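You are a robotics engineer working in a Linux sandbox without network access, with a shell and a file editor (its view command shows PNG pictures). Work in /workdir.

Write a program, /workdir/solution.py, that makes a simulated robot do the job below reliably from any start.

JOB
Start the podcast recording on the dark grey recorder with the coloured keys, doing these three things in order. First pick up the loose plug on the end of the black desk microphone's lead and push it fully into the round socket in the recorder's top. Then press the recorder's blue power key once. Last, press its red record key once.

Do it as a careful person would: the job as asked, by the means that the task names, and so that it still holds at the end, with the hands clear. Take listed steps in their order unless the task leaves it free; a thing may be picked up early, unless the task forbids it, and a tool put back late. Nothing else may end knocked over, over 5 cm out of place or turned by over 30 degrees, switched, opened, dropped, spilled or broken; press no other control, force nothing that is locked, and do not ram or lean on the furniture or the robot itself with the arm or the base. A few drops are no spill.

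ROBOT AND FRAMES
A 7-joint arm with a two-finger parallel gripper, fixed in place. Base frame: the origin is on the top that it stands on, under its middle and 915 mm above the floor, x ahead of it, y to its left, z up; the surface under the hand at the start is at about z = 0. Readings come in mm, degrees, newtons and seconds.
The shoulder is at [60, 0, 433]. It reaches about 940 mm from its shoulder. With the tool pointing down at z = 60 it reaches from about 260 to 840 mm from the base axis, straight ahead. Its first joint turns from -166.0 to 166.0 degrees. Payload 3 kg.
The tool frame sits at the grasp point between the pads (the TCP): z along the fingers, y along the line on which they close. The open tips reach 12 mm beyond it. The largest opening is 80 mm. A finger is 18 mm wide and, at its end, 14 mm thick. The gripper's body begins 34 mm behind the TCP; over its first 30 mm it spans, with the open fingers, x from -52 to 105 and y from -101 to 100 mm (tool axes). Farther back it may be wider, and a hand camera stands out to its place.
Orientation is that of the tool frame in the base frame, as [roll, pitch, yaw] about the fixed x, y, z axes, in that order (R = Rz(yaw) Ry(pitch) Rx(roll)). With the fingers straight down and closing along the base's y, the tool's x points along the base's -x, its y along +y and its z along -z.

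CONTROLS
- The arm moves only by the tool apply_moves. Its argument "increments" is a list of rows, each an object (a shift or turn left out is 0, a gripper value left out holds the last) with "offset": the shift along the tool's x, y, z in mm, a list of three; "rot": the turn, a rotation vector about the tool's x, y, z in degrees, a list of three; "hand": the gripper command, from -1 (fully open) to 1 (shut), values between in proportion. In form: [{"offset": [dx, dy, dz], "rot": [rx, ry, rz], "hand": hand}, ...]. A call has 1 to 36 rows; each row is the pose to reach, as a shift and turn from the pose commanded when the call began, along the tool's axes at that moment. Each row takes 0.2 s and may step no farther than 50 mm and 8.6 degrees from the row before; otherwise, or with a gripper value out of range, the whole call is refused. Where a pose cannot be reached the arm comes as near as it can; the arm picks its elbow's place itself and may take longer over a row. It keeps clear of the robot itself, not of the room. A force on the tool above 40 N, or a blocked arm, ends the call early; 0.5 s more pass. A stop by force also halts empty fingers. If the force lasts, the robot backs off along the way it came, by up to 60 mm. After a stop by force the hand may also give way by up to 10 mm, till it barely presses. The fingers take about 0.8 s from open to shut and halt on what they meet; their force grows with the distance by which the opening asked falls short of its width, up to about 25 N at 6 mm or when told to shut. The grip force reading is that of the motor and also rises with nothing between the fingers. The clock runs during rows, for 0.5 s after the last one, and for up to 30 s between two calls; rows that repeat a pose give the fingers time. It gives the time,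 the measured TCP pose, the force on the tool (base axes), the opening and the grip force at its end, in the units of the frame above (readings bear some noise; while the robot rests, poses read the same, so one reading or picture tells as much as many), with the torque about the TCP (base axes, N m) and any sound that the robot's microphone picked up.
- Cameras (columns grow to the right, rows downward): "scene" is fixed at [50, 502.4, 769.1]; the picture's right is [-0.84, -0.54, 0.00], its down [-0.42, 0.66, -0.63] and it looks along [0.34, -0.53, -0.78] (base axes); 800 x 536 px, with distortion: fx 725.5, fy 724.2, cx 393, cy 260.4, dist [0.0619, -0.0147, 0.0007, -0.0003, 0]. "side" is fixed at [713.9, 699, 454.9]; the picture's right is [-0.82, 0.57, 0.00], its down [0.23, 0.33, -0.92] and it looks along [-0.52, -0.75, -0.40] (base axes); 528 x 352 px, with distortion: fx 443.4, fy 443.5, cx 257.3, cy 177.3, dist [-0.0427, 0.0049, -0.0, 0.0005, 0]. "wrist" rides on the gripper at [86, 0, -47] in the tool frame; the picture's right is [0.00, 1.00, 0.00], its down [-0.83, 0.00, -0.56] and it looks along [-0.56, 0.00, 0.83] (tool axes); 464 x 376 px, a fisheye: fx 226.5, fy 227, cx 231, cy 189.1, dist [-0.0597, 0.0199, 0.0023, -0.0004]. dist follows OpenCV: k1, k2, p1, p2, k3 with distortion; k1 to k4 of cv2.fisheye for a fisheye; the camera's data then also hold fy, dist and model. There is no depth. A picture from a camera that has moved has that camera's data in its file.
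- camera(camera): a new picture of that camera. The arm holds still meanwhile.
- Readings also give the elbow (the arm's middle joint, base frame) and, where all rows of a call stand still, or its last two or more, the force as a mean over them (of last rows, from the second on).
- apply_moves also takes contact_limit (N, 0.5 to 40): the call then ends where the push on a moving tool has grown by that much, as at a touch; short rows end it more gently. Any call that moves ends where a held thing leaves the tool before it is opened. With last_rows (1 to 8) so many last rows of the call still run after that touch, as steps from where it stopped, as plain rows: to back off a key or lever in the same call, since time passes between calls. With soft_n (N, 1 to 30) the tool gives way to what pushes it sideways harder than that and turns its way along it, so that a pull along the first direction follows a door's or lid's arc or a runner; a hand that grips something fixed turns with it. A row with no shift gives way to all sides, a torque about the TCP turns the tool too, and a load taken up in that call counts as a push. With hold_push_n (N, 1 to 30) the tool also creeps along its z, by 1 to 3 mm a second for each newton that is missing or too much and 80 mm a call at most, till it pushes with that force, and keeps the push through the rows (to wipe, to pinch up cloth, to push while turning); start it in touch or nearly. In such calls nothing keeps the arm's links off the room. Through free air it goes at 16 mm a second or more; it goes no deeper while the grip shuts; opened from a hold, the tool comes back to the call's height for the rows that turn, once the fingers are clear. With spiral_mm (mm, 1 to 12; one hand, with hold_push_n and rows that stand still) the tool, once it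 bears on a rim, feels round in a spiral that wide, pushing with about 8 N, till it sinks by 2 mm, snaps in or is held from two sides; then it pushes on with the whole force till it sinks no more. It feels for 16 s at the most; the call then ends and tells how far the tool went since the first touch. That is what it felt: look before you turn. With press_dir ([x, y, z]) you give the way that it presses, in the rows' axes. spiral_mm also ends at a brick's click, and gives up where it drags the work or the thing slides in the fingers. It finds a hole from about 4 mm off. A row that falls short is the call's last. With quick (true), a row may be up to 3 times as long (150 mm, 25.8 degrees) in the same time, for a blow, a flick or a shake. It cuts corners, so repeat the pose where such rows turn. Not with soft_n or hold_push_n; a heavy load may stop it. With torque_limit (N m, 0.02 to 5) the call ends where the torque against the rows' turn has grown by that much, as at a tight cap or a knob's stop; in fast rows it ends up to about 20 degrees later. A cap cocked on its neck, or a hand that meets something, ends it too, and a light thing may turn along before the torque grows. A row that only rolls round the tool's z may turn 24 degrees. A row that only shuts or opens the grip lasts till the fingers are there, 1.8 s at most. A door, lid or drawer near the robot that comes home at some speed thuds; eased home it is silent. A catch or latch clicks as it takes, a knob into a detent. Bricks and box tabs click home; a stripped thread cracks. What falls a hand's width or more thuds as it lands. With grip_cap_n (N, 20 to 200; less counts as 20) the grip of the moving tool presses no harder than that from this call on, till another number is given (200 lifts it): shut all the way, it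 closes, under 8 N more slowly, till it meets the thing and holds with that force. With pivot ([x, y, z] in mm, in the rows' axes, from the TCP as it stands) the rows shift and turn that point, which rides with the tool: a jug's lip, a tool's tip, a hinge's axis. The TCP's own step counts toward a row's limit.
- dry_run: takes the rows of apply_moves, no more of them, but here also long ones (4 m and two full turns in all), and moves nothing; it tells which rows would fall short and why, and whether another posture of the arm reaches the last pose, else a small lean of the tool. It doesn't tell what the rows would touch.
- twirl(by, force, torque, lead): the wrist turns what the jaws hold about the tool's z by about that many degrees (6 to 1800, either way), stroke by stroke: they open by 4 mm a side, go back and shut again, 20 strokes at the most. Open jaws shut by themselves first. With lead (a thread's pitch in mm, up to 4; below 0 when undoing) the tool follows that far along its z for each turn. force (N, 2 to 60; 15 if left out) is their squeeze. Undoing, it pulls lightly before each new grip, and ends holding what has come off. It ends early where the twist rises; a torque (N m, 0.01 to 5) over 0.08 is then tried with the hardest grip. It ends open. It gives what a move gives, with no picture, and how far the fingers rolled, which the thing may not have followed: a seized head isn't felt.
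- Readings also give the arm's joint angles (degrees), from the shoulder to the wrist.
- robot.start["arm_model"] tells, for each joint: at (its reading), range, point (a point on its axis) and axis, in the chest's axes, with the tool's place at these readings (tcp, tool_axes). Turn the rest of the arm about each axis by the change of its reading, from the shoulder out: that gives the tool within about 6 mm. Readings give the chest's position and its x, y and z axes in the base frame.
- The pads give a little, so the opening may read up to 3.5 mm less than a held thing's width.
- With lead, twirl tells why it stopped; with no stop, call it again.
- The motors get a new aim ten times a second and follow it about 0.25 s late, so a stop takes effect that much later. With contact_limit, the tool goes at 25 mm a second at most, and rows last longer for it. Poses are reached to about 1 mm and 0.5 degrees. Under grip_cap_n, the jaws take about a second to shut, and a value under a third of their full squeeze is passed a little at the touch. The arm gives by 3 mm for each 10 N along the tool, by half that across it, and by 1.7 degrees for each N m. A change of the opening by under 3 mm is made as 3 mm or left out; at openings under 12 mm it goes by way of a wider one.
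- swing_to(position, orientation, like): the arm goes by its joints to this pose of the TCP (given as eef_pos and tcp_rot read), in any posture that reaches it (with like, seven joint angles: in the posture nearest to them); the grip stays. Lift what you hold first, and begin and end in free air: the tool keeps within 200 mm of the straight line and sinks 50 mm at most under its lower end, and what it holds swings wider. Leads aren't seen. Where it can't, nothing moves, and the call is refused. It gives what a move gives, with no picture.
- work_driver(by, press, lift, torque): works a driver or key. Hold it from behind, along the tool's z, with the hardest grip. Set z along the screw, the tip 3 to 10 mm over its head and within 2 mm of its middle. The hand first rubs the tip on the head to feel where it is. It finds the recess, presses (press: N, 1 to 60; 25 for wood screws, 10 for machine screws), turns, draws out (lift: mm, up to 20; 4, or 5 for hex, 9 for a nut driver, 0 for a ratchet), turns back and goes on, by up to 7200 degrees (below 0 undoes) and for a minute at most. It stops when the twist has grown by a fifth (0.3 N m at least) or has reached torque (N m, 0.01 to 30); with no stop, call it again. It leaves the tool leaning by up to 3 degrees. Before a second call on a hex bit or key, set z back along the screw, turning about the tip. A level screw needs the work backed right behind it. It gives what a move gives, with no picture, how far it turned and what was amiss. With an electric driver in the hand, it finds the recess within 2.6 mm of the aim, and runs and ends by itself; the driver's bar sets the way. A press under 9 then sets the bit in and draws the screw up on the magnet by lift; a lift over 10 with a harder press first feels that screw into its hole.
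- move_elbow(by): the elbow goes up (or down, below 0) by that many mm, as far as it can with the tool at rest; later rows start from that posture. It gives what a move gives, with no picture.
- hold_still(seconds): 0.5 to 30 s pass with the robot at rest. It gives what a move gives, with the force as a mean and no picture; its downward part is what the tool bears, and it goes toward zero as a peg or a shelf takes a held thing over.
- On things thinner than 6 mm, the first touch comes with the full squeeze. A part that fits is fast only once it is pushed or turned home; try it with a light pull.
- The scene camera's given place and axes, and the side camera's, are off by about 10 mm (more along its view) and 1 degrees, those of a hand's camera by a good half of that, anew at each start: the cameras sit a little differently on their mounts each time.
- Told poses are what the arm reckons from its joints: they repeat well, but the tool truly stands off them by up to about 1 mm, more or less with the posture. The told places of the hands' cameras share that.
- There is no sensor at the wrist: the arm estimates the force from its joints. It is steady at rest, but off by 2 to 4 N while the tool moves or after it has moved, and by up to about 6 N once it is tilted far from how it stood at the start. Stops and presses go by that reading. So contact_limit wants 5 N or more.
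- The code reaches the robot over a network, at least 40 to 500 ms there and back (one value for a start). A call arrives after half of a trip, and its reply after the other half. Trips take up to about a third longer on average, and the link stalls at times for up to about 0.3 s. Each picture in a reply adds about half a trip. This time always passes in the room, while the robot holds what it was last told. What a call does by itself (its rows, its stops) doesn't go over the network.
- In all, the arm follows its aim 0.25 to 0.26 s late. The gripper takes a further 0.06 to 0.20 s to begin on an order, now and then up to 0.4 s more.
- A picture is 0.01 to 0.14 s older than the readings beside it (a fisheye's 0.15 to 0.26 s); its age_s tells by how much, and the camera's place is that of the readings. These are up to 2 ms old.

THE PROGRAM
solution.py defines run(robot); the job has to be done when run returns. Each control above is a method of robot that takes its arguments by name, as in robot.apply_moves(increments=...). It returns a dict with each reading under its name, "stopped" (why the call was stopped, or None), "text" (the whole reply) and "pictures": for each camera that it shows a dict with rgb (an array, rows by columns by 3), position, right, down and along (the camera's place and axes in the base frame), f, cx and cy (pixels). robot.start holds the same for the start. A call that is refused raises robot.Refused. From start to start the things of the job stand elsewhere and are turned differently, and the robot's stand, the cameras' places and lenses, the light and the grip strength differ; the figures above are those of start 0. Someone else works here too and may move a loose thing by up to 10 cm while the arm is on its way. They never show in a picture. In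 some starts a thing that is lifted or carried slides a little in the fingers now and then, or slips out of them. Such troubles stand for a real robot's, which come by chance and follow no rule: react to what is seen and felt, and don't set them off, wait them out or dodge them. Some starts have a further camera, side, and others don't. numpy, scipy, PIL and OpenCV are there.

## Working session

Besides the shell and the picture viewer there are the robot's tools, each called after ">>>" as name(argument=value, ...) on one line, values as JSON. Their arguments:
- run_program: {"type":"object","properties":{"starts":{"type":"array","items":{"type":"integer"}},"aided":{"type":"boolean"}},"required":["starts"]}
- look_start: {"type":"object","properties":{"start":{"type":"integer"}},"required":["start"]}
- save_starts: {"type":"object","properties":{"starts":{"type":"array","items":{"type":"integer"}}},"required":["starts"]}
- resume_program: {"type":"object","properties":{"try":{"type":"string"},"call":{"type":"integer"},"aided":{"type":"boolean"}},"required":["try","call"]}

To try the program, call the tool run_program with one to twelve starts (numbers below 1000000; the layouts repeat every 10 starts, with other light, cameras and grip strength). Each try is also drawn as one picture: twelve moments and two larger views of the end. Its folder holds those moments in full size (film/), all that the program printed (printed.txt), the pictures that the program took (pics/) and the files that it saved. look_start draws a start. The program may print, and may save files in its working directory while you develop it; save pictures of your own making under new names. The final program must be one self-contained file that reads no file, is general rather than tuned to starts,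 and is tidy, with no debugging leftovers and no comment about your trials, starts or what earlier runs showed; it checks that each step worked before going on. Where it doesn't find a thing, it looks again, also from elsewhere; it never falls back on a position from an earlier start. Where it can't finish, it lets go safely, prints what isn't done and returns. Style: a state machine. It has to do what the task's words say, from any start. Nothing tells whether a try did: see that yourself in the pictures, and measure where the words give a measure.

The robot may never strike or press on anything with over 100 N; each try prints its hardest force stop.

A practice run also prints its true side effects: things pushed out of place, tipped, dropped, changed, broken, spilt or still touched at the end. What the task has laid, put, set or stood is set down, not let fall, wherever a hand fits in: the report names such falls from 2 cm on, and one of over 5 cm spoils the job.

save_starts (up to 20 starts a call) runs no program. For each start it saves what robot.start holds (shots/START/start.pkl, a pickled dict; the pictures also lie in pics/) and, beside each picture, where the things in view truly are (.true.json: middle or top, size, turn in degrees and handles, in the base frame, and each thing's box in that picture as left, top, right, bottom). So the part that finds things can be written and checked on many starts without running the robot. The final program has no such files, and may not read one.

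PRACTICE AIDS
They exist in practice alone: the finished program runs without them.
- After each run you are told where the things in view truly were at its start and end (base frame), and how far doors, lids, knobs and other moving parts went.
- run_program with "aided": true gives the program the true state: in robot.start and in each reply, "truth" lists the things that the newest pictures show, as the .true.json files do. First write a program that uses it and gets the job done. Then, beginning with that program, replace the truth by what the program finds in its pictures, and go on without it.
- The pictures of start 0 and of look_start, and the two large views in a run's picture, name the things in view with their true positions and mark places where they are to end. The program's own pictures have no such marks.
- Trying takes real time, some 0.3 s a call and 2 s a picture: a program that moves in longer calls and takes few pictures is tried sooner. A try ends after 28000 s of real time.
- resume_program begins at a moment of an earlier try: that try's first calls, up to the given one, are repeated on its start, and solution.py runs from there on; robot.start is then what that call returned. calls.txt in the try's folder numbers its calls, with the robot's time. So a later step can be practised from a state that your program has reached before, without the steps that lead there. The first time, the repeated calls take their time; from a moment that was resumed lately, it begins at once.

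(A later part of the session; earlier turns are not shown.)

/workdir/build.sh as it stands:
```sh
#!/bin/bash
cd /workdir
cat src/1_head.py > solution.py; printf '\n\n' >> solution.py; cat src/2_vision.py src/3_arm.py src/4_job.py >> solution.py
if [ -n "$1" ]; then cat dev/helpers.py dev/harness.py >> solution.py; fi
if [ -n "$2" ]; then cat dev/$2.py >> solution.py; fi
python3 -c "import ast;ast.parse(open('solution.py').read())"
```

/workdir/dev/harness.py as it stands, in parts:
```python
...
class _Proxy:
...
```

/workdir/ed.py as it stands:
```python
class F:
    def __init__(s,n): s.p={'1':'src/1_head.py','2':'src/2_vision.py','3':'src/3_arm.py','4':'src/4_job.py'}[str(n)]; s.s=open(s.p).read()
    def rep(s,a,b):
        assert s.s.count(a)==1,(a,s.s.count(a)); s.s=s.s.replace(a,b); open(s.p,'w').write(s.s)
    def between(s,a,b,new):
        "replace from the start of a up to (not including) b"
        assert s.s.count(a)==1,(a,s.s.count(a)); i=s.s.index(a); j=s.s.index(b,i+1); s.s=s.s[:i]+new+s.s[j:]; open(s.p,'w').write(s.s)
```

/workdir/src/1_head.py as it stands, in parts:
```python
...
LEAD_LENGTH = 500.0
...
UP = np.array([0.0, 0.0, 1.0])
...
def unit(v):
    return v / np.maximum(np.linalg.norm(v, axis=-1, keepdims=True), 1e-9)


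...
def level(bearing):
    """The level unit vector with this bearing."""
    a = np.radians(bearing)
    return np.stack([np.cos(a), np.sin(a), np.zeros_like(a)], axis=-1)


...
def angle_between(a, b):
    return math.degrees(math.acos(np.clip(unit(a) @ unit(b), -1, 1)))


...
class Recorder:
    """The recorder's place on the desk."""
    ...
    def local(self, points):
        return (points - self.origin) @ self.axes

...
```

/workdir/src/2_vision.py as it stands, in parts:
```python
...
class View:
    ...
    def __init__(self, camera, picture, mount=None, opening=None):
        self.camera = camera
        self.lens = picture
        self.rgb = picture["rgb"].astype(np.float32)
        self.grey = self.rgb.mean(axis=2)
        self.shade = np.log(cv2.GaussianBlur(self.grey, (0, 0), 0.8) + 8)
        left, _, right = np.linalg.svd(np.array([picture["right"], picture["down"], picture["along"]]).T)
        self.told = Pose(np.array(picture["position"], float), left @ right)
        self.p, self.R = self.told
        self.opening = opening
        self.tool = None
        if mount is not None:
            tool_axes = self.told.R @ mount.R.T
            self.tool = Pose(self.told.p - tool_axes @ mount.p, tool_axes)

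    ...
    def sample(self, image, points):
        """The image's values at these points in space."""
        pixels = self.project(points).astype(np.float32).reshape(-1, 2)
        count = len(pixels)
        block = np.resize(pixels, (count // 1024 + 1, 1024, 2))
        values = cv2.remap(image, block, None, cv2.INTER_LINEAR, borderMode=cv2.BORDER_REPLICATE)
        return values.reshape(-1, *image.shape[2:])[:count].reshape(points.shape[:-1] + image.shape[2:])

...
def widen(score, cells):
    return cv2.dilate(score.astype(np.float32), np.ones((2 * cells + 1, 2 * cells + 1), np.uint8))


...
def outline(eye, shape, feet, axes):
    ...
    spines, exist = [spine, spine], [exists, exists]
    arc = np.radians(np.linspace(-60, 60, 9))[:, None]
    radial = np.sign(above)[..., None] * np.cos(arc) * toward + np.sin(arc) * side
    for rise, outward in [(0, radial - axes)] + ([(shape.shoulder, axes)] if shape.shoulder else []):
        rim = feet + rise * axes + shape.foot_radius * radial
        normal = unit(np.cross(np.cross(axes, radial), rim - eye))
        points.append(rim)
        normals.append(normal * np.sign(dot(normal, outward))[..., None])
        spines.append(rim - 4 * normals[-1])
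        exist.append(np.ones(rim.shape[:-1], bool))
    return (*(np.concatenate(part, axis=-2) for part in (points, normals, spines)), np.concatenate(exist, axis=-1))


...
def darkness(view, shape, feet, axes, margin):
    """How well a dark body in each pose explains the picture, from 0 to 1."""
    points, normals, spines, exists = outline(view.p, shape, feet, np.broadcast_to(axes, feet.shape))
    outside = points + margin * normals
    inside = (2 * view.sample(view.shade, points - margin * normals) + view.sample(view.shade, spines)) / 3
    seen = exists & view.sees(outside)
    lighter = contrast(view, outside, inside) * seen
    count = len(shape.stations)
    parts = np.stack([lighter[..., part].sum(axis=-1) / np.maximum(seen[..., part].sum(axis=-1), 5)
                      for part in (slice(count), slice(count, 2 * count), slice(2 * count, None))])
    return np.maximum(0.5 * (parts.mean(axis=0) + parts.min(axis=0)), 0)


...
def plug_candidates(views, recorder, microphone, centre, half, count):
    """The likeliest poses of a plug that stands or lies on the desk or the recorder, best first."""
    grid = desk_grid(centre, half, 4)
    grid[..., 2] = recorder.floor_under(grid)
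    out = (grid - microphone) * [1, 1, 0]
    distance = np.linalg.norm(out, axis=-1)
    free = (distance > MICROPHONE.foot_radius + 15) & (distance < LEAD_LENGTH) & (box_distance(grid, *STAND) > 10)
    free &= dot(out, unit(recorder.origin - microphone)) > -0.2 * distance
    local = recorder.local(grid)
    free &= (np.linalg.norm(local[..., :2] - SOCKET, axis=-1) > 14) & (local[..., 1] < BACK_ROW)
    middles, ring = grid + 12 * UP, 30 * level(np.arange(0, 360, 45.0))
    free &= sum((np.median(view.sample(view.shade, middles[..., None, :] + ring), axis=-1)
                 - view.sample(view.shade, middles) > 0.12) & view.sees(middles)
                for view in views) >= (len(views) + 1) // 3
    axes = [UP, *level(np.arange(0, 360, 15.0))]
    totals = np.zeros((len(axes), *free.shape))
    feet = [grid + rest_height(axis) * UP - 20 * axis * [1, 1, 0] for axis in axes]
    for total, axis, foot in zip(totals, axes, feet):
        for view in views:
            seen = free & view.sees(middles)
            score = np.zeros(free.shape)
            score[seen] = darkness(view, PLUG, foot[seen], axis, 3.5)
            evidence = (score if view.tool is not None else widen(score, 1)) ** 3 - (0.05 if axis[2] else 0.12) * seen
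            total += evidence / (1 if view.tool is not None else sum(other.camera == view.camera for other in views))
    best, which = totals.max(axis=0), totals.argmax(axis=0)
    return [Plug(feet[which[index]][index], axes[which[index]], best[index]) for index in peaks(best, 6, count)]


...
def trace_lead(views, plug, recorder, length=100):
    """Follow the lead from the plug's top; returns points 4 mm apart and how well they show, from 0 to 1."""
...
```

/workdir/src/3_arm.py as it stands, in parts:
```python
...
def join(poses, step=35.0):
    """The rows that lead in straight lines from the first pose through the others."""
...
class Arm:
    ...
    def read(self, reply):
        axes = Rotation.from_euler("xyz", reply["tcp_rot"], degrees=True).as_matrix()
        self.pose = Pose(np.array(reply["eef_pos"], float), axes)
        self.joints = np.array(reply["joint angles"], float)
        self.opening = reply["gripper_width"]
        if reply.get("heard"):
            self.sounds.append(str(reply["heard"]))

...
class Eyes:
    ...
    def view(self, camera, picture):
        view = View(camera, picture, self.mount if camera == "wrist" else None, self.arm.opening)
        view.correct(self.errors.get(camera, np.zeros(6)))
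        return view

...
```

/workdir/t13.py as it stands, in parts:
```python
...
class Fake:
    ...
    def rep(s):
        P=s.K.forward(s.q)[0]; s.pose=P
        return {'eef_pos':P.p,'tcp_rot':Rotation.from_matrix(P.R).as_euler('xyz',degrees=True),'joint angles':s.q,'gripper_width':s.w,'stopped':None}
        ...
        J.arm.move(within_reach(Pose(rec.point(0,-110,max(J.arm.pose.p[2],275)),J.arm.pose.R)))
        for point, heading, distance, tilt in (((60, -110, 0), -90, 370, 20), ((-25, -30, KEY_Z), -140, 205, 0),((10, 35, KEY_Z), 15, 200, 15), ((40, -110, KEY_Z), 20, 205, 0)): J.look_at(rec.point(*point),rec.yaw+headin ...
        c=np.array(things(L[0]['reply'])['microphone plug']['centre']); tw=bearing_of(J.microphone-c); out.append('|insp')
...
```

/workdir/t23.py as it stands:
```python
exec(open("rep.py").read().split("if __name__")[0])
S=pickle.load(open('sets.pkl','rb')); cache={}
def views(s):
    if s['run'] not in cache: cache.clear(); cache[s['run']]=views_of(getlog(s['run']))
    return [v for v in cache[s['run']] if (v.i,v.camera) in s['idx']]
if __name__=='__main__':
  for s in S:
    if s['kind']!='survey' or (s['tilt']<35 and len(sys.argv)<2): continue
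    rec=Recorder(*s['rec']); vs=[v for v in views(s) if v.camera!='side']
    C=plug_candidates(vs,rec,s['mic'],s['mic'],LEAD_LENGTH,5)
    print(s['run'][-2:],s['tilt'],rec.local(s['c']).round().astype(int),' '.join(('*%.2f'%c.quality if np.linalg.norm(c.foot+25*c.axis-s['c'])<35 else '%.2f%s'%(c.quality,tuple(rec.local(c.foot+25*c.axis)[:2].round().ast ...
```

```bash
cd /workdir; cat > t24.py <<'EOF'
exec(open("t23.py").read().split("if __name__=='__main__':\n  for")[0])
src=open('src/2_vision.py').read()
src=src.replace("""    inside = (2 * view.sample(view.shade, points - margin * normals) + view.sample(view.shade, spines)) / 3
""","""    edge = points - margin * normals
    first, second, third = (view.sample(view.shade, edge + share * (spines - edge)) for share in (0, 0.5, 1.2))
    inside = np.clip(first, np.minimum(second, third), np.maximum(second, third))
""").replace("rim - 4 * normals[-1]","rim - 8 * normals[-1]")
src=src.replace("axes = [UP, *level(np.arange(0, 360, 15.0))]","axes = [UP, *unit(level(np.arange(0, 360, 30.0)) + 0.7 * UP), *level(np.arange(0, 360, 15.0))]")
src=src.replace("(0.05 if axis[2] else 0.12)","(0.05 if axis[2] == 1 else 0.12)")
exec(src)
for s in S:
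    if s['kind']!='survey' or (s['tilt']<12 and s['run'][-2:] not in('49','48','32')): continue
    rec=Recorder(*s['rec']); vs=[v for v in views(s) if v.camera!='side']
    C=plug_candidates(vs,rec,s['mic'],s['mic'],LEAD_LENGTH,5)
    print(s['run'][-2:],s['tilt'],rec.local(s['c']).round().astype(int),' '.join(('*%.2f/%.0f'%(c.quality,angle_between(c.axis,UP)) if np.linalg.norm(c.foot+25*c.axis-s['c'])<35 else '%.2f%s'%(c.quality,tuple(rec.local(c.foot+25*c.axis)[:2].round().astype(int).tolist())))+'l%.2f'%trace_lead(vs,c,rec)[1] for c in C))
EOF
time python3 t24.py
```

```text
32 0 [ 100 -202   25] *4.63/0l0.95 1.26(20, 42)l0.66 1.00(101, 80)l0.04 1.00(121, 117)l0.17 0.97(-112, -53)l0.25
33 13 [-114 -224   27] 1.03(24, 46)l0.53 *0.98/0l0.19 0.97(-14, 77)l0.46 0.77(88, 75)l0.46 0.72(-124, 88)l0.33
46 49 [ -61 -185   24] *2.60/55l0.87 1.80(98, -97)l0.71 1.01(22, 58)l0.82 0.71(78, 47)l0.40 0.70(12, 140)l0.22
48 3 [-131 -165   25] *2.54/0l0.63 1.49(100, -96)l0.48 0.87(84, 6)l0.47 0.81(24, 42)l0.51 0.79(124, -34)l0.29
48 1 [-100 -182   25] *3.94/0l0.79 1.01(100, -96)l0.55 0.83(124, -34)l0.33 0.79(16, 136)l0.32 0.78(126, -67)l0.48
48 10 [ -99 -210   26] *4.19/0l0.87 1.29(-4, 46)l0.47 1.28(96, -100)l0.46 1.00(274, -529)l0.33 0.82(117, -30)l0.46
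49 0 [-77 -13  68] *2.11/0l0.75 1.22(20, 42)l0.51 1.00(262, 123)l0.12 0.82(225, 41)l0.38 0.67(37, 93)l0.61
50 58 [  71 -251   21] *2.42/55l0.83 1.19(20, 42)l0.41 0.96(-112, 53)l0.46 0.78(-123, 104)l0.41 0.71(-165, 146)l0.19
51 90 [-51   0  53] 0.88(28, 57)l0.81 0.83(-123, -72)l0.25 0.79(-166, 152)l0.24 0.69(93, 59)l0.17 0.63(-164, -68)l0.28
53 13 [-113 -223   27] *2.38/0l0.38 1.33(-1, 180)l0.32 0.91(12, 56)l0.34 0.74(24, -98)l0.89 0.74(100, -22)l0.49
53 63 [ -59 -238   20] 1.13(24, 46)l0.35 *0.92/55l0.73 0.78(88, 46)l0.46 0.71(-156, -186)l0.23 0.68(-124, -68)l0.29
56 45 [-90 107  24] 1.40(92, -97)l0.36 1.04(-3, 37)l0.47 0.93(-98, -97)l0.47 0.86(-112, 81)l0.41 *0.79/55l0.64
56 90 [-103  111    9] 1.30(17, 45)l0.41 0.83(98, -97)l0.30 0.83(-98, -91)l0.33 0.74(-10, 183)l0.36 0.65(-132, 78)l0.50
real	2m2.970s
user	2m1.931s
sys	0m1.151s
```

```bash
cd /workdir; cat > t25.py <<'EOF'
exec(open("t23.py").read().split("if __name__=='__main__':\n  for")[0])
src=open('src/2_vision.py').read()
V=sys.argv[1]
if 'm' in V: src=src.replace("""    inside = (2 * view.sample(view.shade, points - margin * normals) + view.sample(view.shade, spines)) / 3
""","""    edge = points - margin * normals
    first, second, third = (view.sample(view.shade, edge + share * (spines - edge)) for share in (0, 0.5, 1.2))
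    inside = np.clip(first, np.minimum(second, third), np.maximum(second, third))
""").replace("rim - 4 * normals[-1]","rim - 8 * normals[-1]")
if 'l' in V: src=src.replace("axes = [UP, *level(np.arange(0, 360, 15.0))]","axes = [UP, *unit(level(np.arange(0, 360, 30.0)) + 0.7 * UP), *level(np.arange(0, 360, 15.0))]")
src=src.replace("(0.05 if axis[2] else 0.12)","(0.05 if axis[2] == 1 else 0.12)")
if 'b' in V: src=src.replace("np.log(cv2.GaussianBlur(self.grey, (0, 0), 0.8) + 8)","np.log(cv2.medianBlur(self.grey, 5) + 8)")
if '2' in V: src=src.replace("** 3 - (0.05 if axis[2] == 1 else 0.12)","** 2 - (0.12 if axis[2] == 1 else 0.18)")
src=src.replace("    best, which = totals.max(axis=0), totals.argmax(axis=0)\n","    best, which = totals.max(axis=0), totals.argmax(axis=0)\n    return grid,best\n")
exec(src)
first={}
for s in S:
    if s['kind']!='survey': continue
    f=first.setdefault(s['run'],s)
    if s['tilt']<35: continue
    rec=Recorder(*s['rec']); M=[]
    for q in (s,f):
        vs=[v for v in views(q) if v.camera!='side']
        g,b=plug_candidates(vs,rec,s['mic'],s['mic'],LEAD_LENGTH,5); M.append(b)
    near=np.linalg.norm((g-s['c'])[...,:2],axis=-1)<30; old=np.linalg.norm((g-f['c'])[...,:2],axis=-1)<70
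    far=np.linalg.norm((g-s['c'])[...,:2],axis=-1)>50
    D=M[0]-np.maximum(widen(M[1],2),0)*~old
    print(V,s['run'][-2:],s['tilt'],'%.2f/%.2f'%(M[0][near].max(),M[0][far].max()),'diff %.2f/%.2f'%(D[near].max(),D[far].max()),end=' | ')
print()
EOF
(python3 t25.py 0; python3 t25.py l; python3 t25.py lb) > o1.txt & (python3 t25.py ml; python3 t25.py l2; python3 t25.py lb2 ) > o2.txt; wait; cat o1.txt o2.txt
```

```text
0 46 49 1.43/0.74 diff 1.43/0.22 | 0 50 58 1.05/0.52 diff 1.05/0.43 | 0 51 90 0.26/0.62 diff 0.24/0.37 | 0 53 63 0.61/0.65 diff 0.61/0.47 | 0 56 45 0.46/0.64 diff 0.38/0.36 | 0 56 90 0.51/0.64 diff 0.45/0.25 | 
l 46 49 2.17/1.02 diff 2.17/0.60 | l 50 58 2.25/0.64 diff 2.25/0.47 | l 51 90 0.42/0.66 diff 0.41/0.60 | l 53 63 0.84/0.67 diff 0.84/0.63 | l 56 45 0.52/0.95 diff 0.46/0.71 | l 56 90 0.52/0.93 diff 0.45/0.42 | 
lb 46 49 2.43/1.18 diff 2.43/0.80 | lb 50 58 2.25/0.73 diff 2.25/0.48 | lb 51 90 0.30/0.62 diff 0.30/0.58 | lb 53 63 1.28/0.65 diff 1.28/0.65 | lb 56 45 0.47/0.99 diff 0.45/0.68 | lb 56 90 0.51/0.74 diff 0.48/0.35 | 
ml 46 49 2.60/1.80 diff 2.60/0.85 | ml 50 58 2.42/1.19 diff 2.42/0.69 | ml 51 90 0.52/0.88 diff 0.49/0.79 | ml 53 63 0.92/1.13 diff 0.92/0.71 | ml 56 45 0.79/1.40 diff 0.77/0.75 | ml 56 90 0.58/1.30 diff 0.47/0.55 | 
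l2 46 49 2.26/1.12 diff 2.26/0.65 | l2 50 58 2.27/0.81 diff 2.27/0.63 | l2 51 90 0.39/0.94 diff 0.35/0.52 | l2 53 63 1.07/0.80 diff 1.07/0.46 | l2 56 45 0.58/1.07 diff 0.48/0.67 | l2 56 90 0.43/1.16 diff 0.31/0.46 | 
lb2 46 49 2.47/1.20 diff 2.47/0.82 | lb2 50 58 2.27/0.81 diff 2.27/0.50 | lb2 51 90 0.36/0.73 diff 0.36/0.49 | lb2 53 63 1.45/0.68 diff 1.45/0.52 | lb2 56 45 0.53/1.07 diff 0.48/0.66 | lb2 56 90 0.43/1.03 diff 0.34/0.40 | 
```

```bash
cd /workdir; python3 - <<'EOF'
from ed import F
f=F(2)
f.rep("axes = [UP, *level(np.arange(0, 360, 15.0))]","axes = [UP, *unit(level(np.arange(0, 360, 30.0)) + 0.7 * UP), *level(np.arange(0, 360, 15.0))]")
f.rep("""            evidence = (score if view.tool is not None else widen(score, 1)) ** 3 - (0.05 if axis[2] else 0.12) * seen
""","""            doubt = 0.05 if axis is UP else 0.12
            evidence = (score if view.tool is not None else widen(score, 1)) ** 3 - doubt * seen
""")
f.rep("that stands or lies on","that stands, leans or lies on")
EOF
cat > dev/noside.py <<'EOF'

# ---- practice: hide the side camera
_init = _Proxy.__init__
def __init__(s, r):
    _init(s, r); s.start['pictures'] = {k: v for k, v in s.start['pictures'].items() if k != 'side'}
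_Proxy.__init__ = __init__
EOF
sed -i 's/((60, -110, 0), -90, 370, 20), ((-25, -30, KEY_Z), -140, 205, 0),((10, 35, KEY_Z), 15, 200, 15), ((40, -110, KEY_Z), 20, 205, 0))/*J.OVERVIEWS,*J.CLOSE_VIEWS)/' t13.py; python3 t13.py 40 31 33 45 46 48 | grep -v "^The mic" | cut -c1-60
./build.sh dev noside
```

```text
40 0/0 0/0 0/0 0/0 0/2 |insp 0/0 0/0 0/0 |grasp 0/0 pitch15 
31 0/0 0/0 0/0 0/0 0/0 |insp 0/0 0/0 0/0 |grasp 0/0 pitch15 
33 0/0 0/0 0/0 0/0 0/1 |insp 0/0 0/0 0/0 |grasp 0/0 pitch15 
45 0/0 0/0 0/0 0/0 0/4 |insp 0/0 0/0 0/0 |grasp 0/0 pitch15 
46 0/0 0/0 0/0 0/0 0/0 |insp 0/0 0/0 0/0 |grasp 2/0 pitch5 l
48 0/0 0/0 0/0 0/0 4/0 |insp 0/0 0/0 0/0 |grasp 0/0 pitch15 
```

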